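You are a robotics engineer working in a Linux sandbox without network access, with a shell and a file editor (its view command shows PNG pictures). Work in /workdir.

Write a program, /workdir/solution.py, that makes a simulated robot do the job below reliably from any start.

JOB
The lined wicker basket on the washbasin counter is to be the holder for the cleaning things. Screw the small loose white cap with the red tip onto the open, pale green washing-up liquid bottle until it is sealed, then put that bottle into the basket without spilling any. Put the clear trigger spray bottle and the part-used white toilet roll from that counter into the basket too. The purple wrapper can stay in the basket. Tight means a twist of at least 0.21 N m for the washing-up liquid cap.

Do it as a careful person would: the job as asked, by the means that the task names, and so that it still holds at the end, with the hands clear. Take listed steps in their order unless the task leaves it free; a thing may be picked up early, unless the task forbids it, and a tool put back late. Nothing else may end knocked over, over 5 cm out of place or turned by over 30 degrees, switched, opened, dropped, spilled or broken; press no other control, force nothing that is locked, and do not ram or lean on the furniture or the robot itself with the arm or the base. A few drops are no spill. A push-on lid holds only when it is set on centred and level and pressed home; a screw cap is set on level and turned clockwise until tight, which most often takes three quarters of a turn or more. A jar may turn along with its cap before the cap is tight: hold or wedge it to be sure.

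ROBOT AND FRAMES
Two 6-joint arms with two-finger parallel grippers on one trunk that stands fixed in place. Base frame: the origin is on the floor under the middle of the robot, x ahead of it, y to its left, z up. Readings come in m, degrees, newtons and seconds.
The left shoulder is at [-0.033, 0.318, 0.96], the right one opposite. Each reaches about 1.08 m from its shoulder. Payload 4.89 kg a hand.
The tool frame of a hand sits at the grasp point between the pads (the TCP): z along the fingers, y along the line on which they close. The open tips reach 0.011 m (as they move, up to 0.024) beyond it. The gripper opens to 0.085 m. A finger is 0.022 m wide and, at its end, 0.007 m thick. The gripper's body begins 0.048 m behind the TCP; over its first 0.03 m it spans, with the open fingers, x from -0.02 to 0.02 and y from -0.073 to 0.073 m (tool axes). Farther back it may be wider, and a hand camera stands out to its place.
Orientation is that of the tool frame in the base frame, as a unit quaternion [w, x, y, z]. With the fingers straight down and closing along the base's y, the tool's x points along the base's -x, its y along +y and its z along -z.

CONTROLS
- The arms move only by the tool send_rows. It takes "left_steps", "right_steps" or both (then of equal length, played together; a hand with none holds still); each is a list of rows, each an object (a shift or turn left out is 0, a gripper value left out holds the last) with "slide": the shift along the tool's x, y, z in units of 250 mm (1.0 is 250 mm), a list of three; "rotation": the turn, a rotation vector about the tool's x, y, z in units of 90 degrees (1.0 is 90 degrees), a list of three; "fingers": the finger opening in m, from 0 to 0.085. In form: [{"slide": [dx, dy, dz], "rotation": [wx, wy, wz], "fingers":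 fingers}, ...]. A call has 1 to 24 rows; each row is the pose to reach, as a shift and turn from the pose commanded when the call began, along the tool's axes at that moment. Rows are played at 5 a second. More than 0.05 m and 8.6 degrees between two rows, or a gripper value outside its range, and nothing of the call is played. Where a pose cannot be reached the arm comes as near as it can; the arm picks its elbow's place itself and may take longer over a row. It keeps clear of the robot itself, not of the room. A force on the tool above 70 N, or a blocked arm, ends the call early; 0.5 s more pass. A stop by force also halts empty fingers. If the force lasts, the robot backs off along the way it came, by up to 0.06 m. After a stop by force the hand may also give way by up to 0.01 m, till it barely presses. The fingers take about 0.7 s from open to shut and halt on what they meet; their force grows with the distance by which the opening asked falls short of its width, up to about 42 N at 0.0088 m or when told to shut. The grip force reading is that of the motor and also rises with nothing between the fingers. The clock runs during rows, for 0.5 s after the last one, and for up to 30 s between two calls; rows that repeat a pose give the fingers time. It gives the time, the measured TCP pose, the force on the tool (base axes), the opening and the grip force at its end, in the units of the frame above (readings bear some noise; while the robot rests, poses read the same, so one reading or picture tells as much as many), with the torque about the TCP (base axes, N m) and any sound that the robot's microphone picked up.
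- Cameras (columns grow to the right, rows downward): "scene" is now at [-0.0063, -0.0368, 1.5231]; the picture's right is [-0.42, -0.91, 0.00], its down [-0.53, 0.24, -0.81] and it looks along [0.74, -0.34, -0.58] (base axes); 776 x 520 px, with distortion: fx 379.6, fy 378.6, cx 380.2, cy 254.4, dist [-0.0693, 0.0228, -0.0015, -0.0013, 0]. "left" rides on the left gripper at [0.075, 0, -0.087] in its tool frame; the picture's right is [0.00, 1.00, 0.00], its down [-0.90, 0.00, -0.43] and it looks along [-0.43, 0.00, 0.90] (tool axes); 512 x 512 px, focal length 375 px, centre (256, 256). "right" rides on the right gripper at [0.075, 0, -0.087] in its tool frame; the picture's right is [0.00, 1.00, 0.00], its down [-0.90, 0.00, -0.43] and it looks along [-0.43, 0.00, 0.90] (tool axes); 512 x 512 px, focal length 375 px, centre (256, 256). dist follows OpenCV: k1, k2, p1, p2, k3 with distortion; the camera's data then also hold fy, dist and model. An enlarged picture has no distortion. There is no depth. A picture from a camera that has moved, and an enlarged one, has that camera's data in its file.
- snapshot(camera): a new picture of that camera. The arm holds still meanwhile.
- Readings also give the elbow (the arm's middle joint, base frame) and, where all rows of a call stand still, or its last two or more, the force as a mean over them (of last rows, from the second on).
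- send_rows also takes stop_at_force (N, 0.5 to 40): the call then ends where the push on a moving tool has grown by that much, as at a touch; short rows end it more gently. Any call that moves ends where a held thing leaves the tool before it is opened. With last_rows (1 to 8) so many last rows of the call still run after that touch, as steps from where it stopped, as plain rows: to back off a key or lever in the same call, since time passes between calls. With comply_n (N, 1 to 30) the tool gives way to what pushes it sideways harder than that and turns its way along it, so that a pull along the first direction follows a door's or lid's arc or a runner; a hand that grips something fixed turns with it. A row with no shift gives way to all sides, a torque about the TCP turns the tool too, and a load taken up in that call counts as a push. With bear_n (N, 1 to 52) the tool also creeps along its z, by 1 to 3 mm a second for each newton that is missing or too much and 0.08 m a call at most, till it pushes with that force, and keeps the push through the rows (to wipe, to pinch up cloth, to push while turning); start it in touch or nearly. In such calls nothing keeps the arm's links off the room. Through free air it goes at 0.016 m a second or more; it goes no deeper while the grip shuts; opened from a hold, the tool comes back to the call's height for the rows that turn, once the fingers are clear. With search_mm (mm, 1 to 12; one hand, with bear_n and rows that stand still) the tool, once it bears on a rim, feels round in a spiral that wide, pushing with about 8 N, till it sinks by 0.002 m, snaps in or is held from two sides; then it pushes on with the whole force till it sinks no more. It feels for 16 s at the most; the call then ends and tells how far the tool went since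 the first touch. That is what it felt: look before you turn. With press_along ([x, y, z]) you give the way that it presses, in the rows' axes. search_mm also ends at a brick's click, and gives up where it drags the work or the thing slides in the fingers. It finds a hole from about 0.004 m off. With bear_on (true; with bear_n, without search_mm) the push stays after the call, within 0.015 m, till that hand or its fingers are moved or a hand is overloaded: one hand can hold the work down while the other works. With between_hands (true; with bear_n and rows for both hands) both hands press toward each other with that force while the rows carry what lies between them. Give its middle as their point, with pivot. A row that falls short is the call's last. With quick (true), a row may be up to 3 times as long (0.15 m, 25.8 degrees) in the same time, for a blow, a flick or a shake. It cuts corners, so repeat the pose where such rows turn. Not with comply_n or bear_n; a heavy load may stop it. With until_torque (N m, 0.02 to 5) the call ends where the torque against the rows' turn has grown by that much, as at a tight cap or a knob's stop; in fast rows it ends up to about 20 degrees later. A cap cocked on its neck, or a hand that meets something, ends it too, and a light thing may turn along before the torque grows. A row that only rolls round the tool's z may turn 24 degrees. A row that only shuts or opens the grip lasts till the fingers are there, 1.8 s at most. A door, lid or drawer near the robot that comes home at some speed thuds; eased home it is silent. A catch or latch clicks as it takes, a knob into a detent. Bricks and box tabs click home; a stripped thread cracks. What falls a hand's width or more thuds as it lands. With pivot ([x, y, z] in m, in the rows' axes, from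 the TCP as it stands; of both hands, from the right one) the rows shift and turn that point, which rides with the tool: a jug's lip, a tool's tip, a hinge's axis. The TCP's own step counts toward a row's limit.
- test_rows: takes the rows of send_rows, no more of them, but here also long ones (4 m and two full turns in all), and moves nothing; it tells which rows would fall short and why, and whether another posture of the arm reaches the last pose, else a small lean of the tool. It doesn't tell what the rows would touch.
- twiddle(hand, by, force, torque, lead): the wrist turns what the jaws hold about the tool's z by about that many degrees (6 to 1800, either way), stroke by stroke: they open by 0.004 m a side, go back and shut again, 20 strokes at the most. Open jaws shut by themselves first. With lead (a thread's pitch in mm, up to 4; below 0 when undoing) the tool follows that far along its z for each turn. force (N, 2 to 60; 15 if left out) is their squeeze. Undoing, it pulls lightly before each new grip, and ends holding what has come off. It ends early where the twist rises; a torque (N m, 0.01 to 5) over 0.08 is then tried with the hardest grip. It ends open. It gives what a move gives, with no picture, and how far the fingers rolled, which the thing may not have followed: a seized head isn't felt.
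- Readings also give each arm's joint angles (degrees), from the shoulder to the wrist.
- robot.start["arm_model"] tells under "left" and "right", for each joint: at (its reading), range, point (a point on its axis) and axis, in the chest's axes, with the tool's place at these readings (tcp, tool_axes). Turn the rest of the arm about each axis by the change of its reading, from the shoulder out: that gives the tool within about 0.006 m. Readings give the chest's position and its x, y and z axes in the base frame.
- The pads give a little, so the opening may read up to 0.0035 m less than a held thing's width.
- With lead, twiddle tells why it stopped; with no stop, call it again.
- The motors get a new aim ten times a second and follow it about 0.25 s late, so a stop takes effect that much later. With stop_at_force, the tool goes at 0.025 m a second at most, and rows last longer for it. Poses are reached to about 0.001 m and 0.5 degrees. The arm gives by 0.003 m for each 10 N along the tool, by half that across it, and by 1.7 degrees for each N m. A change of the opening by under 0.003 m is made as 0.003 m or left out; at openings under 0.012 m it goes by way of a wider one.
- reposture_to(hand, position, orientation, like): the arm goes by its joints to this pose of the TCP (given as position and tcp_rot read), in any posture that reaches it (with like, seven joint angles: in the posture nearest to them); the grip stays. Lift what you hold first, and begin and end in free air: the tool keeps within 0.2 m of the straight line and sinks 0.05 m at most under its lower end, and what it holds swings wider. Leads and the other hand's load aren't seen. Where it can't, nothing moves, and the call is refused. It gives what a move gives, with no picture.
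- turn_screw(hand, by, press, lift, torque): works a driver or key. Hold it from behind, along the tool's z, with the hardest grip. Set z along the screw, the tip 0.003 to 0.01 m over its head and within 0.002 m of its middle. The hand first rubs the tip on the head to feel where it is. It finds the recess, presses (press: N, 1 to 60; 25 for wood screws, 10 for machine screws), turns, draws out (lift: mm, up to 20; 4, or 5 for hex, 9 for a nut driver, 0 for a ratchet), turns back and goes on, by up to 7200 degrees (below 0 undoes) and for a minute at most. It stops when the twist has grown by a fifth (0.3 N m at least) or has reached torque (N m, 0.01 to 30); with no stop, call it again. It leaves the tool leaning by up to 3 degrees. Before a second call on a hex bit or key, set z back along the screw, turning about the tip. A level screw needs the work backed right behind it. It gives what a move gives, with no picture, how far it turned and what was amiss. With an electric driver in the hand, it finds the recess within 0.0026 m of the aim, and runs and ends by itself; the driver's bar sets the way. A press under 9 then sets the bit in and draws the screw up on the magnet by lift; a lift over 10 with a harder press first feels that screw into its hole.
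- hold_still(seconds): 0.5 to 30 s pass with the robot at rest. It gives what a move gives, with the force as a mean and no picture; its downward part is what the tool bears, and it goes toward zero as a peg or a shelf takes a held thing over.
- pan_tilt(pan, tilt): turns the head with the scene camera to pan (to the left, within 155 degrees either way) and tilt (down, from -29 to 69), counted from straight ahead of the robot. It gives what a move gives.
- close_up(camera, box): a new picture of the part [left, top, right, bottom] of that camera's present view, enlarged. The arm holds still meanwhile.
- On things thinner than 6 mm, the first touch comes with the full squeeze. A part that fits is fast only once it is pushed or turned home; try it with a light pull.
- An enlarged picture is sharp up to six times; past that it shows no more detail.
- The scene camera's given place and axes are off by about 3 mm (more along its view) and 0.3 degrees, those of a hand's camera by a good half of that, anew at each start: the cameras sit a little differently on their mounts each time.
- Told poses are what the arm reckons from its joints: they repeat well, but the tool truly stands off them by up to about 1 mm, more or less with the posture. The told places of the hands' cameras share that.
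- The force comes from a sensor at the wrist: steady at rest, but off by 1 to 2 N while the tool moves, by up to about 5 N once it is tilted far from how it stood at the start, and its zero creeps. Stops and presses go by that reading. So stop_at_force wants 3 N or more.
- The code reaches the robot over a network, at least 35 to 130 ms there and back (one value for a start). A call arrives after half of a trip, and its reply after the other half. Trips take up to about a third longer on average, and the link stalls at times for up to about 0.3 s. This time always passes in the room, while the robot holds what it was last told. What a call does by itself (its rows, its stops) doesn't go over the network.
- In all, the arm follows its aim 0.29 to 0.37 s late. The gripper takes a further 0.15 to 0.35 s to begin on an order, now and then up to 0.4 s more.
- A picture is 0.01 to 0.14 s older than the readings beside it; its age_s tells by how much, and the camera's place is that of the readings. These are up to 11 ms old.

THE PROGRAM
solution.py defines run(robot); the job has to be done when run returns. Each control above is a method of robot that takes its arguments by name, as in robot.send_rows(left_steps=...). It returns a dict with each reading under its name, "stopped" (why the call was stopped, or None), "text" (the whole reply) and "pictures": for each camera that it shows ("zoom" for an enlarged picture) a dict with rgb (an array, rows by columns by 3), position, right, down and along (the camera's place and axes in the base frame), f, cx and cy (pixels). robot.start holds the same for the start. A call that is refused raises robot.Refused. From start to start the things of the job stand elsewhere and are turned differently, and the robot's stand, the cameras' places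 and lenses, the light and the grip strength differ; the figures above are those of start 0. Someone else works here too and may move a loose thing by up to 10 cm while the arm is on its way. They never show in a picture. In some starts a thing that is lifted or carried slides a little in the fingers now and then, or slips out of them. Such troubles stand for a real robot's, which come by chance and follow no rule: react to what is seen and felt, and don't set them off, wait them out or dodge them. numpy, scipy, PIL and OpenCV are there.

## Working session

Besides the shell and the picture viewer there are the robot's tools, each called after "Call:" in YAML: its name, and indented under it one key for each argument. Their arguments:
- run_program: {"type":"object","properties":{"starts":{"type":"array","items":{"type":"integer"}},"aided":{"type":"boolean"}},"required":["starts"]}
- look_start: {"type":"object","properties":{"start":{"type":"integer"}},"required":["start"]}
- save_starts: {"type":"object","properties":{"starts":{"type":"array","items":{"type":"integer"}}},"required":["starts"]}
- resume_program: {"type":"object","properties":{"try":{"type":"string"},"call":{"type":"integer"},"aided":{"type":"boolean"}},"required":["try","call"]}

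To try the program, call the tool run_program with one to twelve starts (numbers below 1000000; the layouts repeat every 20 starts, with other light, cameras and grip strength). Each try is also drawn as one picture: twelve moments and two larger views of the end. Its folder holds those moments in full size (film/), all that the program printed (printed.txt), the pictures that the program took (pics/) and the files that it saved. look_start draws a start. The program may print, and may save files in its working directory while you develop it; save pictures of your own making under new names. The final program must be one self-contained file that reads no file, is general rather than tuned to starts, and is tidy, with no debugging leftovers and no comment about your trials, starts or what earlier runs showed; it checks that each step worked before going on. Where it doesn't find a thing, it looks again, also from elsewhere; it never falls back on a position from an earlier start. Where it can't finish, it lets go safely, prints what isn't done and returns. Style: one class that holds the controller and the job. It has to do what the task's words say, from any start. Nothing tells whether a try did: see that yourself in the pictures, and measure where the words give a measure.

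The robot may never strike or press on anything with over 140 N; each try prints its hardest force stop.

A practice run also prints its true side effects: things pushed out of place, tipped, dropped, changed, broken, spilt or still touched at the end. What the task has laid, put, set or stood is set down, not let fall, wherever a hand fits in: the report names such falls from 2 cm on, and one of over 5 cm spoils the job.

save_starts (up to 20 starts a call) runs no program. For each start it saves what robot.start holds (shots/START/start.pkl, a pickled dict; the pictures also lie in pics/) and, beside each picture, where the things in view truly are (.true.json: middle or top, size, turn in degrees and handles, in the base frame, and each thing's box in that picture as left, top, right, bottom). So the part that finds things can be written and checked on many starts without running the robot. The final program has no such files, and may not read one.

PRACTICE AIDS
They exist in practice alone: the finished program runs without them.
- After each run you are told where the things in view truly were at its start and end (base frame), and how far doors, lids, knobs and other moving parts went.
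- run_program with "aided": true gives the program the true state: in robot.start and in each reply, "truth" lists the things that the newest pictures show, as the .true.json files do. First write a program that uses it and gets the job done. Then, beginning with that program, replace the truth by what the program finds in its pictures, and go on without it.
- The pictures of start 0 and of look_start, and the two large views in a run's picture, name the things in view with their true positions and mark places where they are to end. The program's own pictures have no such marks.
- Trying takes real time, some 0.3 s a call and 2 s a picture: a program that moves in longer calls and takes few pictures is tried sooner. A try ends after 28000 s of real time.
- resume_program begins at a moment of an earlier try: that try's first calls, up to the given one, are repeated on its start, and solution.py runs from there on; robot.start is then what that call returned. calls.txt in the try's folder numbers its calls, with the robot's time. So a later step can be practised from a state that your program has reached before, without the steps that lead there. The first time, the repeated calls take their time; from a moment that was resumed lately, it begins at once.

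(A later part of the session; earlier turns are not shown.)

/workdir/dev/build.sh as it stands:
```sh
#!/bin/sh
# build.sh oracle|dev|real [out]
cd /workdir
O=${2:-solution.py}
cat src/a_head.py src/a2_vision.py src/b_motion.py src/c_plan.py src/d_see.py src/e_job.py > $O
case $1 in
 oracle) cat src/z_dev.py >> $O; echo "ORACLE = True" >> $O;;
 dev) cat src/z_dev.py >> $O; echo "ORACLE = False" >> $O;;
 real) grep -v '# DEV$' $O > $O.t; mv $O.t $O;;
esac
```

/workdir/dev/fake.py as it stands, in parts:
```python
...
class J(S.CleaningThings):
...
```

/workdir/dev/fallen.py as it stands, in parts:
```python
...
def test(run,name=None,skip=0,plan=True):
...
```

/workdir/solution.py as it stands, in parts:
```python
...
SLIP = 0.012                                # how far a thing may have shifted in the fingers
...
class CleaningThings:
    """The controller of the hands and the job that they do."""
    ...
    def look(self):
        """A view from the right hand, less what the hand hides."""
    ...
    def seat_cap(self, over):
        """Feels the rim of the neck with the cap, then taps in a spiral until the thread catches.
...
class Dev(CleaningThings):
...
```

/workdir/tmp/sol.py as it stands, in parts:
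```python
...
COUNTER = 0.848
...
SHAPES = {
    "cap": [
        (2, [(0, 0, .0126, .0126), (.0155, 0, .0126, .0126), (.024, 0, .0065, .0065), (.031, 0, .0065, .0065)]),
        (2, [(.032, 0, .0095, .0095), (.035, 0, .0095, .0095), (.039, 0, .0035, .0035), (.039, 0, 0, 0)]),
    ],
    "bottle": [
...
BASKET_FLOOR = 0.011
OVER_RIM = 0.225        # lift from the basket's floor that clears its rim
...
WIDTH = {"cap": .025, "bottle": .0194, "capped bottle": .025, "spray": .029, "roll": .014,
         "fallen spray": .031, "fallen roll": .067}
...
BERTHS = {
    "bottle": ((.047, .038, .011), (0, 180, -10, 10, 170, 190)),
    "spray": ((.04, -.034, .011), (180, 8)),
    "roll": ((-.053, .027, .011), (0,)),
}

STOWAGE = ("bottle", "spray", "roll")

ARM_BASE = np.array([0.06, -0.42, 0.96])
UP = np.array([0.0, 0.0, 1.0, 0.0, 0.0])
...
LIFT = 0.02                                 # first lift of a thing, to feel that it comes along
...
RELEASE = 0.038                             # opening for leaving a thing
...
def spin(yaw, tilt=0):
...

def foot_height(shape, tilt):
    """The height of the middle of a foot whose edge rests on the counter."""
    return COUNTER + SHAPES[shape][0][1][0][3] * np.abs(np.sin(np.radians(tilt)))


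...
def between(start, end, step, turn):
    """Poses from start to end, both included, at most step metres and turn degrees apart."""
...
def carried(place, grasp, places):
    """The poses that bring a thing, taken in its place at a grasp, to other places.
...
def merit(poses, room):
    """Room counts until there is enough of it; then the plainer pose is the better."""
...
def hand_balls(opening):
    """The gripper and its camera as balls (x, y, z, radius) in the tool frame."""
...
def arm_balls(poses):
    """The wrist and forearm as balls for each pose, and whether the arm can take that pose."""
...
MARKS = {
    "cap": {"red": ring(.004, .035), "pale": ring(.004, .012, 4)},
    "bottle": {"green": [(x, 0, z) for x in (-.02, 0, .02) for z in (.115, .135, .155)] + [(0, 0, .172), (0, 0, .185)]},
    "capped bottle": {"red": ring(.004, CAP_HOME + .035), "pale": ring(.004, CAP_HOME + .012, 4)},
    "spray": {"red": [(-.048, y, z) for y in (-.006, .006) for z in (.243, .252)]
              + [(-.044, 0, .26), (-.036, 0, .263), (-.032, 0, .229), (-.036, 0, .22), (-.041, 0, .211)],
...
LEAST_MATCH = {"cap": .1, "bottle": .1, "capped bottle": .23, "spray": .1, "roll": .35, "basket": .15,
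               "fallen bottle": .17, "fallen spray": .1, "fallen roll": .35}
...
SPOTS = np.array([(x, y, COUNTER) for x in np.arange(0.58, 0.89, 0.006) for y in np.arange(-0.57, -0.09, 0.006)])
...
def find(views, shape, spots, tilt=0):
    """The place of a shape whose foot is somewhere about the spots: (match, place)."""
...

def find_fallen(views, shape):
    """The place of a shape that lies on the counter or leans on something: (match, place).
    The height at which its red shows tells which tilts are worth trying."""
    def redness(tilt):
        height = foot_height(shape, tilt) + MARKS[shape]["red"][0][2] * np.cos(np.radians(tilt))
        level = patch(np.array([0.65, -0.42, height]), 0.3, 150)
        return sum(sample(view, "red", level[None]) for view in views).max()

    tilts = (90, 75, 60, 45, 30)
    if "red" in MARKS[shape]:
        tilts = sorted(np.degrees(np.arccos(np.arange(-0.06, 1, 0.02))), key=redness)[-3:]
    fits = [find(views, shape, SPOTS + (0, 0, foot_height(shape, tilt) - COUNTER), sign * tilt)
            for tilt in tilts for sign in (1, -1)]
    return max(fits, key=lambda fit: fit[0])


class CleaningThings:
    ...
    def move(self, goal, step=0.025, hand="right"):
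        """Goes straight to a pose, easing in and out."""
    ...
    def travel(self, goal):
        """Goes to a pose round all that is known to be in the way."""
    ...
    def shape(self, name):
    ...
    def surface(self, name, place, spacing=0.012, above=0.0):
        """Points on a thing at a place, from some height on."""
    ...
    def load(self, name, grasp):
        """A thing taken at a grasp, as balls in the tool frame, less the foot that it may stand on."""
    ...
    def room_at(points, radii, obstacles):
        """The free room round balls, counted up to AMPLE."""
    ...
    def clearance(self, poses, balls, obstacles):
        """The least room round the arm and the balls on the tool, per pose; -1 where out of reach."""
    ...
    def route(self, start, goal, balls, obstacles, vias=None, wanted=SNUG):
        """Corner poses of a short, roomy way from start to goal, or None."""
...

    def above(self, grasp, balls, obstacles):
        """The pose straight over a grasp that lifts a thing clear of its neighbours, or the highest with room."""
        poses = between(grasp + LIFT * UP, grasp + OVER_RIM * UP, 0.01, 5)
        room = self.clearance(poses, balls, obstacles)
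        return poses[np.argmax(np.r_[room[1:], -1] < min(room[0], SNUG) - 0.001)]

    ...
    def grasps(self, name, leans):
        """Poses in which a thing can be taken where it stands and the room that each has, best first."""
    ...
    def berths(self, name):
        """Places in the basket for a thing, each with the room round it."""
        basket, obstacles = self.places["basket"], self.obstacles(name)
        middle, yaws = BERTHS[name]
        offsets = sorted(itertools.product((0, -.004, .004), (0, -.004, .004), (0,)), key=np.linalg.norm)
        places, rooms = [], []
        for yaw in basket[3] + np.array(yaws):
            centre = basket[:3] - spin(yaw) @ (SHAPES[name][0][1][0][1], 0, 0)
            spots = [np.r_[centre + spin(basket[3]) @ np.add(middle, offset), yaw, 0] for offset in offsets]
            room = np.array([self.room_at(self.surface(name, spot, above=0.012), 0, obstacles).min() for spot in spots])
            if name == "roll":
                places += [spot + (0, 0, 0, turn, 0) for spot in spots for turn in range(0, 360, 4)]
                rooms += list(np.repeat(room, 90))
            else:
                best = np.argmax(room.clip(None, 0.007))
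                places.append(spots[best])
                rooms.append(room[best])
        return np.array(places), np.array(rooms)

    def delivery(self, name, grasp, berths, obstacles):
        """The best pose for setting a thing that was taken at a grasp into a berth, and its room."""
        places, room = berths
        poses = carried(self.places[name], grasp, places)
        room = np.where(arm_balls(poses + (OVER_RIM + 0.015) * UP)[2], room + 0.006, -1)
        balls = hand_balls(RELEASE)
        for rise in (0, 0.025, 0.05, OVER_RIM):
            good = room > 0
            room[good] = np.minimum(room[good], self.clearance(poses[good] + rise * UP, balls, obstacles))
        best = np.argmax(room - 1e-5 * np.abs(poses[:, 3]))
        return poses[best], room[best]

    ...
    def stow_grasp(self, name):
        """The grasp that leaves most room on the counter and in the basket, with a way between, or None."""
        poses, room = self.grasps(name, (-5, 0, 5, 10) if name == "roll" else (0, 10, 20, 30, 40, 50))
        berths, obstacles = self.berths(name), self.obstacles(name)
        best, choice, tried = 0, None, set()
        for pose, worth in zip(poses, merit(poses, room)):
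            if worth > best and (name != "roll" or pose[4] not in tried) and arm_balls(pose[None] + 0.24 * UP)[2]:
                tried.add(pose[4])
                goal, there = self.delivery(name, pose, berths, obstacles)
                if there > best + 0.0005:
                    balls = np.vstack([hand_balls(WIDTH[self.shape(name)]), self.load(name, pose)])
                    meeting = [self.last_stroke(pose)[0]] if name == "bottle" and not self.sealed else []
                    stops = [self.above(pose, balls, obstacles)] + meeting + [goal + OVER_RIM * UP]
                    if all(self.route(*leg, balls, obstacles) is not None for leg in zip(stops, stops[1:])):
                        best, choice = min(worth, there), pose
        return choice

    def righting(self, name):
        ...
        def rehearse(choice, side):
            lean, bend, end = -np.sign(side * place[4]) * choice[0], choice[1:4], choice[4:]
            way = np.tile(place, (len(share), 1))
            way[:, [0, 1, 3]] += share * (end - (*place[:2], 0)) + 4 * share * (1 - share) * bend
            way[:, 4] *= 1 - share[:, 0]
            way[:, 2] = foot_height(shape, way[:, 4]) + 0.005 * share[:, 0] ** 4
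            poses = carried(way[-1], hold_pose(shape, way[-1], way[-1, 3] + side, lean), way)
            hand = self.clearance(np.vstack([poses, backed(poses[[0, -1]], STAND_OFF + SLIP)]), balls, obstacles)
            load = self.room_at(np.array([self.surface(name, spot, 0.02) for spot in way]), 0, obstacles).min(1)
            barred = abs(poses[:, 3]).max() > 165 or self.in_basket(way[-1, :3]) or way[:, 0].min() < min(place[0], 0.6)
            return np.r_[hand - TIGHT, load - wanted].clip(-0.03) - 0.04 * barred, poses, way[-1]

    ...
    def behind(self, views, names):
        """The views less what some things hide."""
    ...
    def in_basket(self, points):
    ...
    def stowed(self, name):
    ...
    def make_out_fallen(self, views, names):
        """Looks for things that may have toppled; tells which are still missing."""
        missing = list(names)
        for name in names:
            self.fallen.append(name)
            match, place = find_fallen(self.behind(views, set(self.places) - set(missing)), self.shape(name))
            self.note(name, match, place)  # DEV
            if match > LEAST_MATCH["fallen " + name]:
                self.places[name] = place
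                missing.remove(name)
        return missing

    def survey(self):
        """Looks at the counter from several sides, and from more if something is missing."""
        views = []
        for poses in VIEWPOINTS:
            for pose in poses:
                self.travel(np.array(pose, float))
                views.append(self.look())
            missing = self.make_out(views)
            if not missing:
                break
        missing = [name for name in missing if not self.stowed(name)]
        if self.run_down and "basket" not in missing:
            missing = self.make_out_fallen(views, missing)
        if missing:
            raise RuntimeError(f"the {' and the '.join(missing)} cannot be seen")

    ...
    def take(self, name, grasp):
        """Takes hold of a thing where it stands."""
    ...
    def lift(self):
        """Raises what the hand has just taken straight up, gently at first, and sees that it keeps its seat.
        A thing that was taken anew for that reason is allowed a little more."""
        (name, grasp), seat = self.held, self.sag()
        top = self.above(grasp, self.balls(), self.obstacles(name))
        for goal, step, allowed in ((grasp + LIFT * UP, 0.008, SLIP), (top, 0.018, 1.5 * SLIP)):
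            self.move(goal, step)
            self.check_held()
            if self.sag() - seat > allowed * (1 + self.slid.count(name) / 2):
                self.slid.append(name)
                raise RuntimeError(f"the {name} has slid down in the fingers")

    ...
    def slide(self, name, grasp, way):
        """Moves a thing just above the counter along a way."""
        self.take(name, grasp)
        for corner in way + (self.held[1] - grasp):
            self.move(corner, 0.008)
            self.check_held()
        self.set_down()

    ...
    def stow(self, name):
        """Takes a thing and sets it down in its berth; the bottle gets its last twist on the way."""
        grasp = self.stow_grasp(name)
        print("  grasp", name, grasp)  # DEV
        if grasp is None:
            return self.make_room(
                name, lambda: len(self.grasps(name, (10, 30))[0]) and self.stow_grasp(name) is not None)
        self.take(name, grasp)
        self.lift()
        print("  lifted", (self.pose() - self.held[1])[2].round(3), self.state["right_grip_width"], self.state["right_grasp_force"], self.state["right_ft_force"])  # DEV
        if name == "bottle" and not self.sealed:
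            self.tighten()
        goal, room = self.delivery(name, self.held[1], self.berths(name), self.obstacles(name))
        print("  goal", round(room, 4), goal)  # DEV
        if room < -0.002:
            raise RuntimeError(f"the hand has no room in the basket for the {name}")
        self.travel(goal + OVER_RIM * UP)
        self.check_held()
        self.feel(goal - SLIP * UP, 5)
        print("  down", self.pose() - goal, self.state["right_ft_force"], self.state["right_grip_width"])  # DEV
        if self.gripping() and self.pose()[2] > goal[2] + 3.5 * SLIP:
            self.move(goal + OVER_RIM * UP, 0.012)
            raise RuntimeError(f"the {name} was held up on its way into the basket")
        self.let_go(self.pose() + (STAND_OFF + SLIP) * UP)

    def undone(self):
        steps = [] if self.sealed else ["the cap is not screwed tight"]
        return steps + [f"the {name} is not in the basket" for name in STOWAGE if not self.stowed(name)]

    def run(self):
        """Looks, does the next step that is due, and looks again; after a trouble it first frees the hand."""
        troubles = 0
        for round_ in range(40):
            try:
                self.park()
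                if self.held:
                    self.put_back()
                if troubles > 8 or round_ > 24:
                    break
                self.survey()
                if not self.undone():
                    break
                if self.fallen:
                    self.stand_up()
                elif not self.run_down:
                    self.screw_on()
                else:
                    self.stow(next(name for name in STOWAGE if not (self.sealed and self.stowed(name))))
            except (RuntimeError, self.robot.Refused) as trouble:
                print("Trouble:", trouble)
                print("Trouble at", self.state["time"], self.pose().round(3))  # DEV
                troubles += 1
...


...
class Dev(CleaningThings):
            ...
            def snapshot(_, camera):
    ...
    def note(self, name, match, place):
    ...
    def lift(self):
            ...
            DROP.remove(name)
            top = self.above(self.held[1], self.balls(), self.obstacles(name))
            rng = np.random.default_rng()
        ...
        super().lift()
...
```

```bash
cd /workdir && python - <<'E'
import sys
sys.path.insert(0,'dev'); from sub import sub
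sub('src/a2_vision.py', [('''def find_fallen(views, shape):
    """The place of a shape that lies on the counter or leans on something: (match, place).
    The height at which its red shows tells which tilts are worth trying."""''','''def find_fallen(views, shape, spots):
    """The place of a shape that lies or leans with its foot about the spots: (match, place).
    The height at which its red shows tells which tilts are worth trying."""'''),
('''        height = foot_height(shape, tilt) + MARKS[shape]["red"][0][2] * np.cos(np.radians(tilt))
''','''        height = spots[0, 2] + foot_rise(shape, tilt) + MARKS[shape]["red"][0][2] * np.cos(np.radians(tilt))
'''),
('''    fits = [find(views, shape, SPOTS + (0, 0, foot_height(shape, tilt) - COUNTER), sign * tilt)
            for tilt in tilts for sign in (1, -1)]
''','''    fits = [find(views, shape, spots + (0, 0, foot_rise(shape, tilt)), sign * tilt)
            for tilt in tilts for sign in (1, -1)]
''')])
sub('src/a_head.py', [('''def foot_height(shape, tilt):
    """The height of the middle of a foot whose edge rests on the counter."""
    return COUNTER + SHAPES''','''def foot_rise(shape, tilt):
    """How high the middle of a foot is when its edge rests on something."""
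    return SHAPES''')])
sub('src/c_plan.py', [('''way[:, 2] = foot_height(shape, way[:, 4]) + 0.005''','''way[:, 2] = COUNTER + foot_rise(shape, way[:, 4]) + 0.005'''),
('''        """Places in the basket for a thing, each with the room round it."""
        basket, obstacles = self.places["basket"], self.obstacles(name)
        middle, yaws = BERTHS[name]
        offsets = sorted(itertools.product((0, -.004, .004), (0, -.004, .004), (0,)), key=np.linalg.norm)
        places, rooms = [], []
        for yaw in basket[3] + np.array(yaws):
            centre = basket[:3] - spin(yaw) @ (SHAPES[name][0][1][0][1], 0, 0)
            spots = [np.r_[centre + spin(basket[3]) @ np.add(middle, offset), yaw, 0] for offset in offsets]
            room = np.array([self.room_at(self.surface(name, spot, above=0.012), 0, obstacles).min() for spot in spots])
            if name == "roll":
                places += [spot + (0, 0, 0, turn, 0) for spot in spots for turn in range(0, 360, 4)]
                rooms += list(np.repeat(room, 90))
            else:
                best = np.argmax(room.clip(None, 0.007))
                places.append(spots[best])
                rooms.append(room[best])
        return np.array(places), np.array(rooms)
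''','''        """Places in the basket for a thing, each with the room round it; in the other corners if its own is taken."""
        basket, obstacles, others = self.places["basket"], self.obstacles(name), self.obstacles(name, "basket")
        middle, yaws = BERTHS[name]
        offsets = sorted(itertools.product((0, -.004, .004), (0, -.004, .004), (0,)), key=np.linalg.norm)
        places, rooms = [], []
        for corner in itertools.product((1, -1), (1, -1), (1,)):
            for yaw in basket[3] + np.array(yaws):
                centre = basket[:3] - spin(yaw) @ (SHAPES[name][0][1][0][1], 0, 0)
                spots = [np.r_[centre + spin(basket[3]) @ shift, yaw, 0]
                         for shift in np.multiply(middle, corner) + offsets]
                surfaces = np.array([self.surface(name, spot, above=0.012) for spot in spots])
                room = self.room_at(surfaces, 0, obstacles).min(1)
                for rise in (0, 0.1):
                    room[self.room_at(surfaces + (0, 0, rise), 0, others).min(1) < 0.003] = -1
                if name == "roll":
                    places += [spot + (0, 0, 0, turn, 0) for spot in spots for turn in range(0, 360, 4)]
                    rooms += list(np.repeat(room, 90))
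                else:
                    best = np.argmax(room.clip(None, 0.007))
                    places.append(spots[best])
                    rooms.append(room[best])
            if corner == (1, 1, 1) and max(rooms) > 0:
                break
        return np.array(places), np.array(rooms)
''')])
sub('src/d_see.py', [('''        """Looks for things that may have toppled; tells which are still missing."""
        missing = list(names)
        for name in names:
            self.fallen.append(name)
            match, place = find_fallen(self.behind(views, set(self.places) - set(missing)), self.shape(name))
            self.note(name, match, place)  # DEV
            if match > LEAST_MATCH["fallen " + name]:
                self.places[name] = place
                missing.remove(name)
        return missing
''','''        """Looks for things that may have toppled on the counter or lean in the basket; tells which are missing."""
        missing, inside = list(names), self.in_basket(SPOTS)
        for name in names:
            self.fallen.append(name)
            open_views = self.behind(views, set(self.places) - set(missing))
            match, place = max((find_fallen(open_views, self.shape(name), spots)
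                                for spots in (SPOTS[~inside], SPOTS[inside] + (0, 0, BASKET_FLOOR))),
                               key=lambda fit: fit[0])
            self.note(name, match, place)  # DEV
            if match > LEAST_MATCH["fallen " + name]:
                self.places[name] = place
                missing.remove(name)
            if self.stowed(name):
                self.fallen.remove(name)
        return missing
'''),
('''        missing = [name for name in missing if not self.stowed(name)]
        if self.run_down and "basket" not in missing:
            missing = self.make_out_fallen(views, missing)
''','''        if self.run_down and "basket" not in missing:
            missing = self.make_out_fallen(views, missing)
        missing = [name for name in missing if not self.stowed(name)]
''')])
sub('src/e_job.py', [('''    def undone(self):''','''    def due(self, name):
        """Whether a thing is still to be stowed, or stands astray in the basket and can be taken again."""
        if not (self.sealed and self.stowed(name)):
            return True
        place, (berths, room) = self.places[name], self.berths(name)
        at_berth = (np.linalg.norm(berths[room > 0, :2] - place[:2], axis=1) < 0.025).any()
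        return not at_berth and place[4] == 0 and self.stow_grasp(name) is not None

    def undone(self):'''),
('''                    self.stow(next(name for name in STOWAGE if not (self.sealed and self.stowed(name))))''',
 '''                    self.stow(next(filter(self.due, STOWAGE)))''')])
E
grep -n "foot_height" -r src dev/*.py; sh dev/build.sh dev tmp/sol.py
```

```text
dev/lean.py:15:    m,p=S.find(vs,j.shape(name),spots+(0,0,S.foot_height(j.shape(name),tilt)-S.COUNTER),tilt)
```

```bash
cd /workdir && cat > tmp/t1.py <<'E'
import sys
sys.path.insert(0,'/workdir/dev')
from fallen import *
for run in ('056_start12358','057_start4631'):
    j=test(run,plan=False); j.sealed=True
    print(j.fallen,[(n,j.due(n)) for n in S.STOWAGE])
    k=J(j.places); k.capped=k.run_down=k.sealed=True
    t=time.time(); S.print=lambda *a,**kw: None; k.run(); del S.print; print(k.log,k.undone(),time.time()-t,k.places)
E
python tmp/t1.py; python dev/fallen.py 051_start7281 2>&1 | tail -4
```

```text
Still running in the background as job /tmp/bash_jobs.1000/bff2481cb782 (pid 17494).
```

```bash
cd /workdir; J=/tmp/bash_jobs.1000/bff2481cb782; cat $J/rc; cat $J/stdout | cut -c1-400; cat $J/stderr | tail -5; ps aux | grep "python" | head -5
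```

```text
agent    17523  0.0  0.0   4320  2688 ?        S    03:55   0:00 grep pythoncat: /tmp/bash_jobs.1000/bff2481cb782/rc: No such file or directory
```

```bash
cd /workdir && kill -- -$(cat /tmp/bash_jobs.1000/bff2481cb782/pid); cat > tmp/t1.py <<'E'
import sys
sys.path.insert(0,'/workdir/dev')
from fallen import *
for run in ('056_start12358','057_start4631'):
    j=test(run,plan=False); j.sealed=True
    t=time.time();print(j.fallen,[(n,j.due(n)) for n in S.STOWAGE],time.time()-t,j.places,flush=True)
    n=next(filter(j.due,S.STOWAGE)); B=j.berths(n); print(n,np.unique(np.c_[B[0][:,:2],B[1]][B[1]>0].round(3),axis=0))
    t=time.time(); g=j.stow_grasp(n); print(g,time.time()-t, g is not None and j.delivery(n,g,B,j.obstacles(n)),flush=True)
E
timeout 200 python tmp/t1.py
```

```text
    basket m0.44 [ 0.728 -0.226  0.848  6.     0.   ]
    roll m0.77 [ 0.622 -0.446  0.848 -0.75   0.   ]
    capped bottle m0.13 [  0.639  -0.191   0.859 120.      0.   ]
    spray m0.31 [  0.782  -0.247   0.859 183.      0.   ]
056_start12358 missing ['bottle'] 13s
    capped bottle m0.39 [  0.668  -0.244   0.867  22.5   -23.074]
  left [] 14s
[] [('bottle', np.False_), ('spray', False), ('roll', True)] 0.6996450424194336 {'basket': array([ 0.728, -0.226,  0.848,  6.   ,  0.   ]), 'roll': array([ 0.622, -0.446,  0.848, -0.75 ,  0.   ]), 'spray': array([  0.782,  -0.247,   0.859, 183.   ,   0.   ]), 'bottle': array([  0.668,  -0.244,   0.867,  22.5  , -23.074])}
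roll []
None 0.458568811416626 False
    basket m0.44 [ 0.727 -0.204  0.848  1.5    0.   ]
    roll m0.68 [ 0.697 -0.465  0.848 -1.25   0.   ]
    capped bottle m0.34 [  0.777  -0.155   0.859 176.25    0.   ]
    spray m0.43 [  0.709  -0.205   0.859 132.      0.   ]
057_start4631 missing [] 13s
  left [] 0s
[] [('bottle', False), ('spray', False), ('roll', True)] 0.6516599655151367 {'basket': array([ 0.727, -0.204,  0.848,  1.5  ,  0.   ]), 'roll': array([ 0.697, -0.465,  0.848, -1.25 ,  0.   ]), 'bottle': array([  0.777,  -0.155,   0.859, 176.25 ,   0.   ]), 'spray': array([  0.709,  -0.205,   0.859, 132.   ,   0.   ])}
roll [[ 0.777 -0.233  0.005]
 [ 0.781 -0.233  0.007]
 [ 0.781 -0.229  0.007]
 [ 0.781 -0.225  0.006]
 [ 0.785 -0.233  0.004]
 [ 0.785 -0.229  0.004]
 [ 0.785 -0.225  0.004]]
None 1.6795141696929932 False
```

```bash
cd /workdir && python - <<'E'
import sys
sys.path.insert(0,'dev'); from sub import sub
sub('src/c_plan.py', [('''        for corner in itertools.product((1, -1), (1, -1), (1,)):
''','''        for corner in CORNERS:
'''),('''            if corner == (1, 1, 1) and max(rooms) > 0:''','''            if corner == CORNERS[0] and max(rooms) > 0:''')])
sub('src/a_head.py', [('''}

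STOWAGE =''','''}
CORNERS = ((1, 1, 1), (1, -1.25, 1), (-1, 1.25, 1), (-1, -1.25, 1))     # a berth and its mirror images
STOWAGE =''')])
E
sh dev/build.sh dev tmp/sol.py; cat > tmp/t2.py <<'E'
import sys
sys.path.insert(0,'/workdir/dev')
from fake import *
A=np.array
P1={'basket': A([ 0.728, -0.226,  0.848,  6.   ,  0.   ]), 'roll': A([ 0.622, -0.446,  0.848, -0.75 ,  0.   ]), 'spray': A([  0.782,  -0.247,   0.859, 183.   ,   0.   ]), 'bottle': A([  0.668,  -0.244,   0.867,  22.5  , -23.074])}
P2={'basket': A([ 0.727, -0.204,  0.848,  1.5  ,  0.   ]), 'roll': A([ 0.697, -0.465,  0.848, -1.25 ,  0.   ]), 'bottle': A([  0.777,  -0.155,   0.859, 176.25 ,   0.   ]), 'spray': A([  0.709,  -0.205,   0.859, 132.   ,   0.   ])}
for P,n in ((P1,'roll'),(P2,'spray')):
    j=J(P); j.capped=j.run_down=j.sealed=True
    B=j.berths(n); print(n,np.unique(np.c_[B[0][:,:2],B[1]][B[1]>0].round(3),axis=0))
    G=j.grasps(n,(0,10,20,30,40,50)); print(np.c_[G[0],G[1]][:5])
    ob=j.obstacles(n)
    for g in G[0][:3]:
        goal,r=j.delivery(n,g,B,ob); balls=np.vstack([S.hand_balls(S.WIDTH[j.shape(n)]), j.load(n,g)])
        top=j.above(g,balls,ob); print('  ',goal,r,top,j.clearance(top,balls,ob),j.route(top,goal+S.OVER_RIM*S.UP,balls,ob) is not None)
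    print(j.stow_grasp(n))
E
timeout 100 python tmp/t2.py
```

```text
roll [[ 0.781 -0.182  0.002]]
[[  0.622  -0.474   0.949   0.      0.      0.025]
 [  0.617  -0.473   0.949 -10.      0.      0.025]
 [  0.627  -0.473   0.949  10.      0.      0.025]
 [  0.613  -0.472   0.949 -20.      0.      0.025]
 [  0.631  -0.472   0.949  20.      0.      0.025]]
   [  0.753  -0.179   0.96  -97.25    0.   ] 0.0008723611875512492 [ 0.622 -0.474  1.174  0.     0.   ] [0.025] True
   [  0.753  -0.18    0.96  -95.25    0.   ] 0.0017236217904098659 [  0.617  -0.473   1.174 -10.      0.   ] [0.025] True
   [  0.753  -0.18    0.96  -95.25    0.   ] 0.0017236217904098104 [ 0.627 -0.473  1.174 10.     0.   ] [0.025] True
[ 0.622 -0.474  0.949  0.     0.   ]
spray [[ 0.761 -0.238  0.009]
 [ 0.775 -0.237  0.011]]
[[  0.706  -0.202   1.109 -48.      0.      0.025]
 [  0.705  -0.2     1.109 -48.     10.      0.022]
 [  0.706  -0.202   1.109 132.      0.      0.025]
 [  0.708  -0.204   1.109 132.     10.      0.025]
 [  0.709  -0.205   1.108 132.     20.      0.025]]
   [ 0.771 -0.237  1.109  1.5    0.   ] -1.0 [  0.706  -0.202   1.266 -48.      0.   ] [0.013] True
   [ 0.769 -0.237  1.109  1.5   10.   ] -1.0 [  0.705  -0.2     1.275 -48.     10.   ] [0.012] True
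   [ 0.765 -0.237  1.109  9.5    0.   ] -1.0 [  0.706  -0.202   1.266 132.      0.   ] [0.013] True
None
```

```bash
cd /workdir && sed -i 's/G\[0\]\[:3\]/G[0][:12]/; s/((P1,.roll.),(P2,.spray.))/((P2,"spray"),)/; s/\[:5\])/[:12])/' tmp/t2.py && sed -i 's/print(.  .,goal/print("  ",S.arm_balls(g[None]+.24*S.UP)[2],goal/' tmp/t2.py && timeout 100 python tmp/t2.py
```

```text
spray [[ 0.761 -0.238  0.009]
 [ 0.775 -0.237  0.011]]
[[  0.706  -0.202   1.109 -48.      0.      0.025]
 [  0.705  -0.2     1.109 -48.     10.      0.022]
 [  0.706  -0.202   1.109 132.      0.      0.025]
 [  0.708  -0.204   1.109 132.     10.      0.025]
 [  0.709  -0.205   1.108 132.     20.      0.025]
 [  0.71   -0.206   1.107 132.     30.      0.025]
 [  0.711  -0.208   1.106 132.     40.      0.005]]
   [False] [ 0.771 -0.237  1.109  1.5    0.   ] -1.0 [  0.706  -0.202   1.266 -48.      0.   ] [0.013] True
   [False] [ 0.769 -0.237  1.109  1.5   10.   ] -1.0 [  0.705  -0.2     1.275 -48.     10.   ] [0.012] True
   [False] [ 0.765 -0.237  1.109  9.5    0.   ] -1.0 [  0.706  -0.202   1.266 132.      0.   ] [0.013] True
   [False] [ 0.763 -0.238  1.109  9.5   10.   ] -1.0 [  0.708  -0.204   1.256 132.     10.   ] [0.025] True
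   [False] [ 0.761 -0.238  1.108  9.5   20.   ] -0.020361594530490124 [  0.709  -0.205   1.226 132.     20.   ] [0.025] True
   [False] [ 0.759 -0.238  1.107  9.5   30.   ] 0.01527746946223326 [  0.71   -0.206   1.205 132.     30.   ] [0.025] True
   [False] [ 0.757 -0.239  1.106  9.5   40.   ] 0.01527746946223326 [  0.711  -0.208   1.175 132.     40.   ] [0.025] True
None
```

```bash
cd /workdir && python - <<'E'
import sys
sys.path.insert(0,'dev'); from sub import sub
sub('src/c_plan.py', [('''    def above(self, grasp, balls, obstacles):
        """The pose straight over a grasp that lifts a thing clear of its neighbours, or the highest with room."""
        poses = between(grasp + LIFT * UP, grasp + OVER_RIM * UP, 0.01, 5)
        room = self.clearance(poses, balls, obstacles)
''','''    def hoist(self, name):
        """The lift with which a thing is brought to its berth."""
        return 2 * LIFT if self.sealed and self.stowed(name) else OVER_RIM

    def above(self, name, grasp, balls):
        """The pose straight over a grasp that lifts a thing clear of its neighbours, or the highest with room."""
        poses = between(grasp + LIFT * UP, grasp + self.hoist(name) * UP, 0.01, 5)
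        room = self.clearance(poses, balls, self.obstacles(name))
'''),
('''        places, room = berths
        poses = carried(self.places[name], grasp, places)
        room = np.where(arm_balls(poses + (OVER_RIM + 0.015) * UP)[2], room + 0.006, -1)
        balls = hand_balls(RELEASE)
        for rise in (0, 0.025, 0.05, OVER_RIM):
''','''        (places, room), hoist = berths, self.hoist(name)
        poses = carried(self.places[name], grasp, places)
        room = np.where(arm_balls(poses + (hoist + 0.015) * UP)[2], room + 0.006, -1)
        balls = hand_balls(RELEASE)
        for rise in (0, 0.025, 0.05, hoist):
'''),
('''        berths, obstacles = self.berths(name), self.obstacles(name)
        best, choice, tried = 0, None, set()
        for pose, worth in zip(poses, merit(poses, room)):
            if worth > best and (name != "roll" or pose[4] not in tried) and arm_balls(pose[None] + 0.24 * UP)[2]:
''','''        berths, obstacles, hoist = self.berths(name), self.obstacles(name), self.hoist(name)
        best, choice, tried = 0, None, set()
        for pose, worth, able in zip(poses, merit(poses, room), arm_balls(poses + (hoist + 0.015) * UP)[2]):
            if able and worth > best and (name != "roll" or pose[4] not in tried):
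'''),
('''[self.above(pose, balls, obstacles)] + meeting + [goal + OVER_RIM * UP]''','''[self.above(name, pose, balls)] + meeting + [goal + hoist * UP]''')])
sub('src/e_job.py', [('''        top = self.above(grasp, self.balls(), self.obstacles(name))
''','''        top = self.above(name, grasp, self.balls())
'''),
('''        self.take(name, grasp)
        self.lift()
        print("  lifted"''','''        hoist = self.hoist(name)
        self.take(name, grasp)
        self.lift()
        print("  lifted"'''),
('''        self.travel(goal + OVER_RIM * UP)
''','''        self.travel(goal + hoist * UP)
'''),
('''            self.move(goal + OVER_RIM * UP, 0.012)
''','''            self.move(goal + hoist * UP, 0.012)
''')])
sub('src/z_dev.py', [('''self.above(self.held[1], self.balls(), self.obstacles(name))''','''self.above(name, self.held[1], self.balls())''')])
E
sh dev/build.sh dev tmp/sol.py; sed -i 's/j.above(g,balls,ob)/j.above(n,g,balls)/' tmp/t2.py; timeout 100 python tmp/t2.py | tail -1; timeout 300 python dev/fake.py 0 3 9 14
```

```text
[  0.706  -0.202   1.109 -48.      0.   ]
0 12s OK cap h-10 l0 r16 up22 | arc 50..-40 | capped b h20 l20 r22 up23 m105>h-20 r15 | spray h5 l30 r25 up23>h8 r25 | roll h40 l5 r16 up23>h-5 r5 
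3 11s OK cap h-10 l0 r16 up22 | arc 50..-40 | capped b h-50 l30 r18 up23 m35>h65 r25 | spray h-8 l40 r25 up23>h3 r25 | roll h0 l5 r25 up23>h-9 r5 
9 15s OK spray h14 l0 r25>h14 r25 at [ 0.75 -0.45] | bottle h-30 l20 r9>h-30 r13 at [ 0.825 -0.375] | cap h-40 l0 r8 up22 | arc 50..0 | capped b h-60 l40 r18 up23 m58>h93 r6 | spray h14 l30 r25 up23>h0 r25 | roll h0 l5 r25 up23>h-3 r5 
14 12s OK bottle h-20 l20 r15>h-20 r13 at [ 0.825 -0.36 ] | cap h-40 l0 r17 up22 | arc 50..-40 | capped b h-60 l30 r17 up23 m-20>h35 r17 | spray h-65 l30 r25 up21>h8 r25 | roll h0 l5 r22 up23>h-4 r5 
```

```bash
cd /workdir && python - <<'E'
import sys; sys.path.insert(0,'tmp')
import sol as S, numpy as np
print(S.arm_balls(np.zeros((0,5))+S.UP)[2])
E
for r in 12351 12348; do awk '{printf "%s", substr($4,1,2)=="sn"?"S":(substr($4,1,2)=="ho"?"h":"."); if (NR%100==0) print " " NR " " $2} END{print ""}' runs/052_start$r/calls.txt; echo; done
for d in runs/052* runs/040* runs/037*; do echo -n "$(grep -c hold_still $d/calls.txt) "; done
```

```text
[]
..S.S.S.S.S.S....S...........S.S.S.S.S.S......S......S....h...h...h...h...h...h...h...h...h...h...h. 100 181.5
..h...h...h...h...h...h...h...h...h...h...h...h...h...h...h...h...h...h...h...h...h...h...h...h...h. 200 310.5
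..h...h...h...h...h...h...h...h...h...h...h...h...h...h...h...h...h...h...h...h...h...h...h...h...h. 300 439.8
..h...h...h...h...h...h...h...h...h...h...h...h...h...h...h...h...h...h...h...h...h...h...h...h...h. 400 569.1
..h...h...h...h...h...h...h...h...h...h...h...h...h...h...h...h...h............S.S.S.S.S.S......S... 500 746.2
...S....h...h...h...h...h...h...h...h...h...h...h...h......................S.S.S.S.S.S.....S...S.S.S 600 921.8
...hhh.......................S.S.S.S.S.S..S...S.S.S.........S.S.S.S.S.S....S...S.S.S..........S.S.S. 700 1149.9
S.S.S.S.S.S.S.S.S

..S.S.S.S.S.S.....S........S....h...h...h...h...h...h...h...h...h...h...h...h...h...h...h...h...h... 100 160.7
h...h...h...h...h...h...h...h...h...h...h...h...h...h...h...h...h...h...h...h...h...h...h...h...h... 200 288.6
h...h...h...h...h...h...h...h...h...h...h...h...h...h...h...h...h...h...h...h...h...h...h...h...h... 300 415.8
h...h...h...h...h...h...h...h...h...h...h...h...h...h......................S.S.S.S.S.S.....S.S.S.S.S 400 583.9
.S.S.....S...S.S......S.S.S.S.S.S.....S...S.S.S...hhh.......................S.S.S.S.S.S..S...S.S.S.. 500 800.9
......S.S.S.S.S.S....S...S.S.S..........S.S.S.S.S.S.S.S.S.S.S.S

84 10 7 118 7 7 8 8 17 9 38 7 11 7 14 8 7 17 7 4 7 7 10 8 7 9 34 9 7 8 7 8 25 8 17 14 
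```

```bash
cd /workdir && sed -n 48,60p runs/052_start12351/calls.txt | tr '\n' ';'; echo; sed -n 24,34p runs/052_start12348/calls.txt | tr '\n' ';'; sh dev/build.sh dev && cat >> solution.py <<'E'
def _only(self):
    def tell():
        self.tag='x'; self.look()
        print('NOTE', self.pose().round(4), self.state['right_grip_width'], [(t['name'][-6:],t['centre'],t['yaw'],t['tilt']) for t in self.log[-1]['truth'] if 'liquid' in t['name']])
    tell()
    self.openings['right']=0
    over=self.pose()-SLIP*UP
    self.held=('cap',over)
    n=[0]
    def tap(aim):
        r=CleaningThings.tap(self,aim); n[0]+=1
        print('NOTE tap',n[0],(1000*(aim-over)[:2]).round(1),r.round(2))
        if n[0]%4==0: tell()
        if n[0]>=16: raise SystemExit
        return r
    self.tap=tap
    self.seat_cap(over)
Dev.run=_only
E
```

```text
48 107.8 s send_rows;49 110.3 s send_rows;50 112.4 s send_rows;51 114.0 s send_rows;52 117.3 s send_rows;53 121.6 s send_rows;54 121.8 s snapshot;55 123.2 s send_rows;56 124.1 s send_rows;57 126.6 s send_rows;58 127.5 s send_rows;59 129.1 s hold_still;60 130.0 s send_rows;
24 57.8 s send_rows;25 60.5 s send_rows;26 66.0 s send_rows;27 68.4 s send_rows;28 68.4 s snapshot;29 69.9 s send_rows;30 70.8 s send_rows;31 73.2 s send_rows;32 74.2 s send_rows;33 75.7 s hold_still;34 76.8 s send_rows;
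```

Call:
resume_program:
  try: "052_start12351"
  call: 55
  aided: true

```text
start 12351: the program ran to its end; ended at 146 s after 18 calls; force stops 0; side effects: dish soap/cap is still touched; picture: runs/058_start12351/film.png
truly, at the start (base frame, m): washing-up liquid bottle middle [0.839, -0.349, 0.944], turned -89.0 degrees; lined wicker basket middle [0.729, -0.202, 0.948], turned -179.0 degrees; glass cleaner spray middle [0.818, -0.473, 0.978], turned -162.0 degrees; part-used toilet roll middle [0.697, -0.465, 0.896], turned 68.0 degrees; dark teal towel middle [0.494, 0.343, 1.288], its own corners [[0.61, 0.317, 0.894], [0.386, 0.372, 0.886], [0.362, 0.341, 1.283], [0.593, 0.292, 1.274]], 7% lying open; heater cord middle [0.304, -0.848, 1.34]
truly, at the end (base frame, m): washing-up liquid bottle middle [0.826, -0.347, 0.949], turned -88.0 degrees; lined wicker basket middle [0.729, -0.202, 0.948], turned -179.0 degrees; glass cleaner spray middle [0.818, -0.473, 0.978], turned -162.0 degrees; part-used toilet roll middle [0.697, -0.465, 0.896], turned 68.0 degrees; washing-up liquid cap middle [0.827, -0.346, 1.055], turned -101.0 degrees; red spray trigger middle [0.856, -0.461, 1.068], turned to -0.0 degrees (shut 0.0, open 22.0); purple toilet roll pack middle [0.728, -0.209, 0.923]; dark teal towel middle [0.494, 0.343, 1.288], its own corners [[0.61, 0.317, 0.894], [0.386, 0.372, 0.886], [0.362, 0.341, 1.283], [0.593, 0.292, 1.274]], 7% lying open; blue tap lever middle [0.849, -0.704, 1.248], turned to 0.0 degrees (shut 0.0, open 90.0)
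truly, parts that move: red spray trigger turns from 0 (shut) to 22 (open) degrees: -0 at the start, -0 to -0 on the way, -0 at the end; blue tap lever turns from 0 (shut) to 90 (open) degrees: 0 at the start, 0 to 0 on the way, 0 at the end; hot tap knob turns from 0 (shut) to 90 (open) degrees: 0 at the start, 0 to 0 on the way, 0 at the end
NOTE [ 0.8256 -0.3459  1.0782 49.9023 -0.0483] 0.0249 [('bottle', [0.827, -0.346, 0.944], -88.0, 0), ('id cap', [0.826, -0.346, 1.072], -100.0, 0)]
NOTE tap 1 [4.8 5.7] [-101.52   -0.  ]
NOTE tap 2 [4.8 5.7] [-101.5    0.1]
NOTE tap 3 [4.8 5.7] [-101.51    0.1 ]
NOTE tap 4 [0. 0.] [-100.63    0.9 ]
NOTE [ 0.8259 -0.3458  1.0609 49.9023 -0.1039] 0.0249 [('bottle', [0.826, -0.347, 0.949], -88.0, 0), ('id cap', [0.827, -0.346, 1.055], -101.0, 0)]
```

Call:
resume_program:
  try: "052_start12348"
  call: 29
  aided: true

```text
start 12348: the program ran to its end; ended at 153 s after 69 calls; force stops 0; side effects: dish soap/cap is still touched; picture: runs/059_start12348/film.png
truly, at the start (base frame, m): washing-up liquid bottle middle [0.816, -0.377, 0.944], turned -130.0 degrees; lined wicker basket middle [0.774, -0.185, 0.948], turned 3.0 degrees; glass cleaner spray middle [0.758, -0.443, 0.978], turned -166.0 degrees; part-used toilet roll middle [0.612, -0.383, 0.896], turned 115.0 degrees; dark teal towel middle [0.494, 0.342, 1.288], its own corners [[0.611, 0.316, 0.894], [0.387, 0.372, 0.885], [0.362, 0.341, 1.284], [0.593, 0.292, 1.274]], 7% lying open
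truly, at the end (base frame, m): washing-up liquid bottle middle [0.816, -0.377, 0.944], turned -130.0 degrees; lined wicker basket middle [0.774, -0.185, 0.948], turned 3.0 degrees; glass cleaner spray middle [0.758, -0.443, 0.978], turned -166.0 degrees; part-used toilet roll middle [0.612, -0.383, 0.896], turned 115.0 degrees; washing-up liquid cap middle [0.818, -0.381, 1.065], turned -29.0 degrees; red spray trigger middle [0.796, -0.434, 1.068], turned to -0.0 degrees (shut 0.0, open 22.0); purple toilet roll pack middle [0.774, -0.178, 0.923]; dark teal towel middle [0.494, 0.342, 1.288], its own corners [[0.611, 0.316, 0.894], [0.387, 0.372, 0.885], [0.362, 0.341, 1.284], [0.593, 0.292, 1.274]], 7% lying open
truly, parts that move: red spray trigger turns from 0 (shut) to 22 (open) degrees: -0 at the start, -0 to -0 on the way, -0 at the end; blue tap lever turns from 0 (shut) to 90 (open) degrees: 0 at the start, 0 to 0 on the way, 0 at the end; hot tap knob turns from 0 (shut) to 90 (open) degrees: 0 at the start, 0 to 0 on the way, 0 at the end; hand soap pump slides from 0 (shut) to 12 (open) mm: -0 at the start, -0 to -0 on the way, -0 at the end
NOTE [  0.8201  -0.3776   1.0784 110.2037  -0.1596] 0.0248 [('bottle', [0.816, -0.377, 0.944], -130.0, 0), ('id cap', [0.821, -0.38, 1.071], -29.0, 0)]
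NOTE tap 1 [-2.6  7. ] [-101.56    0.14]
NOTE tap 2 [-2.6  7. ] [-101.58    0.52]
NOTE tap 3 [-2.6  7. ] [-101.57    0.33]
NOTE tap 4 [0. 0.] [-101.56    0.33]
NOTE [  0.8195  -0.3776   1.0709 110.2036  -0.3192] 0.0248 [('bottle', [0.816, -0.377, 0.944], -130.0, 0), ('id cap', [0.82, -0.38, 1.064], -29.0, 0)]
NOTE tap 5 [-0.6  0.5] [-101.58    0.29]
NOTE tap 6 [ 0.1 -1.1] [-101.57    0.1 ]
NOTE tap 7 [0.8 1. ] [-101.57   -0.  ]
NOTE tap 8 [-1.5 -0.3] [-101.58    0.38]
NOTE [  0.8185  -0.3784   1.0715 110.3633   0.0941] 0.0248 [('bottle', [0.816, -0.377, 0.944], -130.0, 0), ('id cap', [0.819, -0.381, 1.065], -29.0, 1)]
NOTE tap 9 [ 1.4 -0.9] [-101.56    0.43]
NOTE tap 10 [-0.5  1.8] [-101.55    0.43]
NOTE tap 11 [-0.9 -1.8] [-101.56    0.52]
NOTE tap 12 [2.  0.7] [-101.58    0.52]
NOTE [  0.822   -0.3768   1.0717 109.7897  -0.3574] 0.0248 [('bottle', [0.816, -0.377, 0.944], -130.0, 0), ('id cap', [0.823, -0.38, 1.065], -30.0, 0)]
NOTE tap 13 [-2.1  0.9] [-101.56    0.43]
NOTE tap 14 [ 1.  -2.1] [-101.57    0.57]
NOTE tap 15 [0.7 2.4] [-101.57    0.48]
NOTE tap 16 [-2.2 -1.3] [-101.56    0.05]
NOTE [  0.8178  -0.3783   1.0718 110.1094  -0.4785] 0.0248 [('bottle', [0.816, -0.377, 0.944], -130.0, 0), ('id cap', [0.818, -0.381, 1.065], -29.0, 0)]
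```

```bash
cd /workdir && cat > solution.py <<'E'
def run(robot):
    s = robot.start
    print(s["time"], s["right_position"], s["right_ft_force"], s["right_grip_width"])
    r = robot.snapshot(camera="right")
    print([(t['name'][-6:],t['centre'],t['yaw'],t['tilt']) for t in r['truth'] if 'liquid' in t['name']])
E
```

```text
(no output)
```

Call:
resume_program:
  try: "052_start12351"
  call: 71
  aided: true

```text
start 12351: the program ran to its end; ended at 145 s after 1 calls; force stops 0; side effects: dish soap/cap is still touched; picture: runs/060_start12351/film.png
truly, at the start (base frame, m): washing-up liquid bottle middle [0.839, -0.349, 0.944], turned -89.0 degrees; lined wicker basket middle [0.729, -0.202, 0.948], turned -179.0 degrees; glass cleaner spray middle [0.818, -0.473, 0.978], turned -162.0 degrees; part-used toilet roll middle [0.697, -0.465, 0.896], turned 68.0 degrees; dark teal towel middle [0.494, 0.343, 1.288], its own corners [[0.61, 0.317, 0.894], [0.386, 0.372, 0.886], [0.362, 0.341, 1.283], [0.593, 0.292, 1.274]], 7% lying open; heater cord middle [0.304, -0.848, 1.34]
truly, at the end (base frame, m): washing-up liquid bottle middle [0.827, -0.346, 0.944], turned -88.0 degrees; lined wicker basket middle [0.729, -0.202, 0.948], turned -179.0 degrees; glass cleaner spray middle [0.818, -0.473, 0.978], turned -162.0 degrees; part-used toilet roll middle [0.697, -0.465, 0.896], turned 68.0 degrees; washing-up liquid cap middle [0.827, -0.345, 1.065], turned -100.0 degrees; red spray trigger middle [0.856, -0.461, 1.068], turned to -0.0 degrees (shut 0.0, open 22.0); purple toilet roll pack middle [0.728, -0.209, 0.923]; dark teal towel middle [0.494, 0.343, 1.288], its own corners [[0.61, 0.317, 0.894], [0.386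, 0.372, 0.886], [0.362, 0.341, 1.283], [0.593, 0.292, 1.274]], 7% lying open; blue tap lever middle [0.849, -0.704, 1.248], turned to 0.0 degrees (shut 0.0, open 90.0)
truly, parts that move: red spray trigger turns from 0 (shut) to 22 (open) degrees: -0 at the start, -0 to -0 on the way, -0 at the end; blue tap lever turns from 0 (shut) to 90 (open) degrees: 0 at the start, 0 to 0 on the way, 0 at the end
144.5 [0.8265, -0.3452, 1.0708] [-0.1, -0.6, 0.0] 0.0249
[('bottle', [0.827, -0.346, 0.944], -88.0, 0), ('id cap', [0.827, -0.345, 1.065], -100.0, 1)]
```

```bash
cd /workdir && sh dev/build.sh dev && echo 'PRESET.update(capped=True, run_down=True, sealed=True)' >> solution.py
```

```text
(no output)
```

Call:
resume_program:
  try: "052_start12358"
  call: 406
  aided: true

```text
start 12358: the program ran to its end; ended at 990 s after 72 calls; force stops 0; side effects: none; picture: runs/061_start12358/film.png
truly, at the start (base frame, m): washing-up liquid bottle middle [0.816, -0.377, 0.944], turned -130.0 degrees; lined wicker basket middle [0.707, -0.226, 0.948], turned 180.0 degrees; glass cleaner spray middle [0.758, -0.443, 0.978], turned -166.0 degrees; part-used toilet roll middle [0.636, -0.404, 0.896], turned 137.0 degrees; dark teal towel middle [0.494, 0.342, 1.288], its own corners [[0.611, 0.316, 0.894], [0.387, 0.372, 0.885], [0.362, 0.341, 1.284], [0.593, 0.292, 1.274]], 7% lying open; heater cord middle [0.304, -0.848, 1.34]
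truly, at the end (base frame, m): lined wicker basket middle [0.728, -0.225, 0.948], turned -174.0 degrees; glass cleaner spray middle [0.78, -0.249, 0.99], turned -175.0 degrees; part-used toilet roll middle [0.781, -0.184, 0.908], turned 59.0 degrees; blue tap lever middle [0.849, -0.704, 1.248], turned to 0.0 degrees (shut 0.0, open 90.0); dark teal towel middle [0.494, 0.342, 1.288], its own corners [[0.611, 0.316, 0.894], [0.387, 0.372, 0.885], [0.362, 0.341, 1.284], [0.593, 0.292, 1.274]], 7% lying open; hot tap knob middle [0.826, -0.733, 1.096], turned to 0.0 degrees (shut 0.0, open 90.0); hand soap pump middle [0.803, -0.828, 1.039], slid to -0.0 (shut 0.0, open 0.012); washing-up liquid cap middle [0.64, -0.172, 1.049], turned -100.0 degrees
truly, parts that move: blue tap lever turns from 0 (shut) to 90 (open) degrees: 0 at the start, 0 to 0 on the way, 0 at the end; hot tap knob turns from 0 (shut) to 90 (open) degrees: 0 at the start, 0 to 0 on the way, 0 at the end; red spray trigger turns from 0 (shut) to 22 (open) degrees: -0 at the start, -0 to -0 on the way, -0 at the end; hand soap pump slides from 0 (shut) to 12 (open) mm: -0 at the start, -0 to -0 on the way, -0 at the end
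   NOTE bottle m0.44 [  0.668  -0.244   0.867  22.5   -23.074] err 10.4 -35.0 y-24
   NOTE bottle m0.46 [  0.669  -0.244   0.867  22.5   -23.074] err 11.4 -34.5 y-22
Done.
```

Call:
resume_program:
  try: "037_start4631"
  call: 191
  aided: true

```text
start 4631: the program ran to its end; ended at 538 s after 76 calls; force stops 0; side effects: none; picture: runs/062_start4631/film.png
truly, at the start (base frame, m): washing-up liquid bottle middle [0.839, -0.349, 0.944], turned -89.0 degrees; lined wicker basket middle [0.729, -0.202, 0.948], turned -179.0 degrees; glass cleaner spray middle [0.818, -0.473, 0.978], turned -163.0 degrees; part-used toilet roll middle [0.697, -0.465, 0.896], turned 68.0 degrees; dark teal towel middle [0.494, 0.342, 1.288], its own corners [[0.611, 0.316, 0.894], [0.387, 0.372, 0.885], [0.362, 0.341, 1.284], [0.593, 0.292, 1.274]], 7% lying open; heater cord middle [0.304, -0.848, 1.34]
truly, at the end (base frame, m): washing-up liquid bottle middle [0.774, -0.16, 0.956], turned -16.0 degrees; lined wicker basket middle [0.729, -0.203, 0.948], turned -179.0 degrees; glass cleaner spray middle [0.778, -0.235, 0.991], turned -179.0 degrees; part-used toilet roll middle [0.674, -0.181, 0.909], turned 73.0 degrees; hot tap knob middle [0.826, -0.733, 1.096], turned to 0.0 degrees (shut 0.0, open 90.0); red spray trigger middle [0.818, -0.235, 1.08], turned to -0.0 degrees (shut 0.0, open 22.0); dark teal towel middle [0.494, 0.342, 1.288], its own corners [[0.611, 0.316, 0.894], [0.387, 0.372, 0.885], [0.362, 0.341, 1.284], [0.593, 0.292, 1.274]], 7% lying open; washing-up liquid cap middle [0.775, -0.157, 1.059], turned 67.0 degrees; hand soap pump middle [0.803, -0.828, 1.039], slid to -0.0 (shut 0.0, open 0.012)
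truly, parts that move: red spray trigger turns from 0 (shut) to 22 (open) degrees: -0 at the start, -0 to -0 on the way, -0 at the end; blue tap lever turns from 0 (shut) to 90 (open) degrees: 0 at the start, 0 to 0 on the way, 0 at the end; hot tap knob turns from 0 (shut) to 90 (open) degrees: 0 at the start, 0 to 0 on the way, 0 at the end; hand soap pump slides from 0 (shut) to 12 (open) mm: -0 at the start, -0 to -0 on the way, -0 at the end
Done.
```

```bash
cd /workdir && sh dev/build.sh real && cp solution.py tmp/real_v3.py && rm -rf tmp/src_v3 && cp -r src tmp/src_v3 && awk 'length>120{print FILENAME": "FNR": "length}' solution.py; python -c "import ast;ast.parse(open('solution.py').read())"; grep -c DEV solution.py
```

```text
0
```

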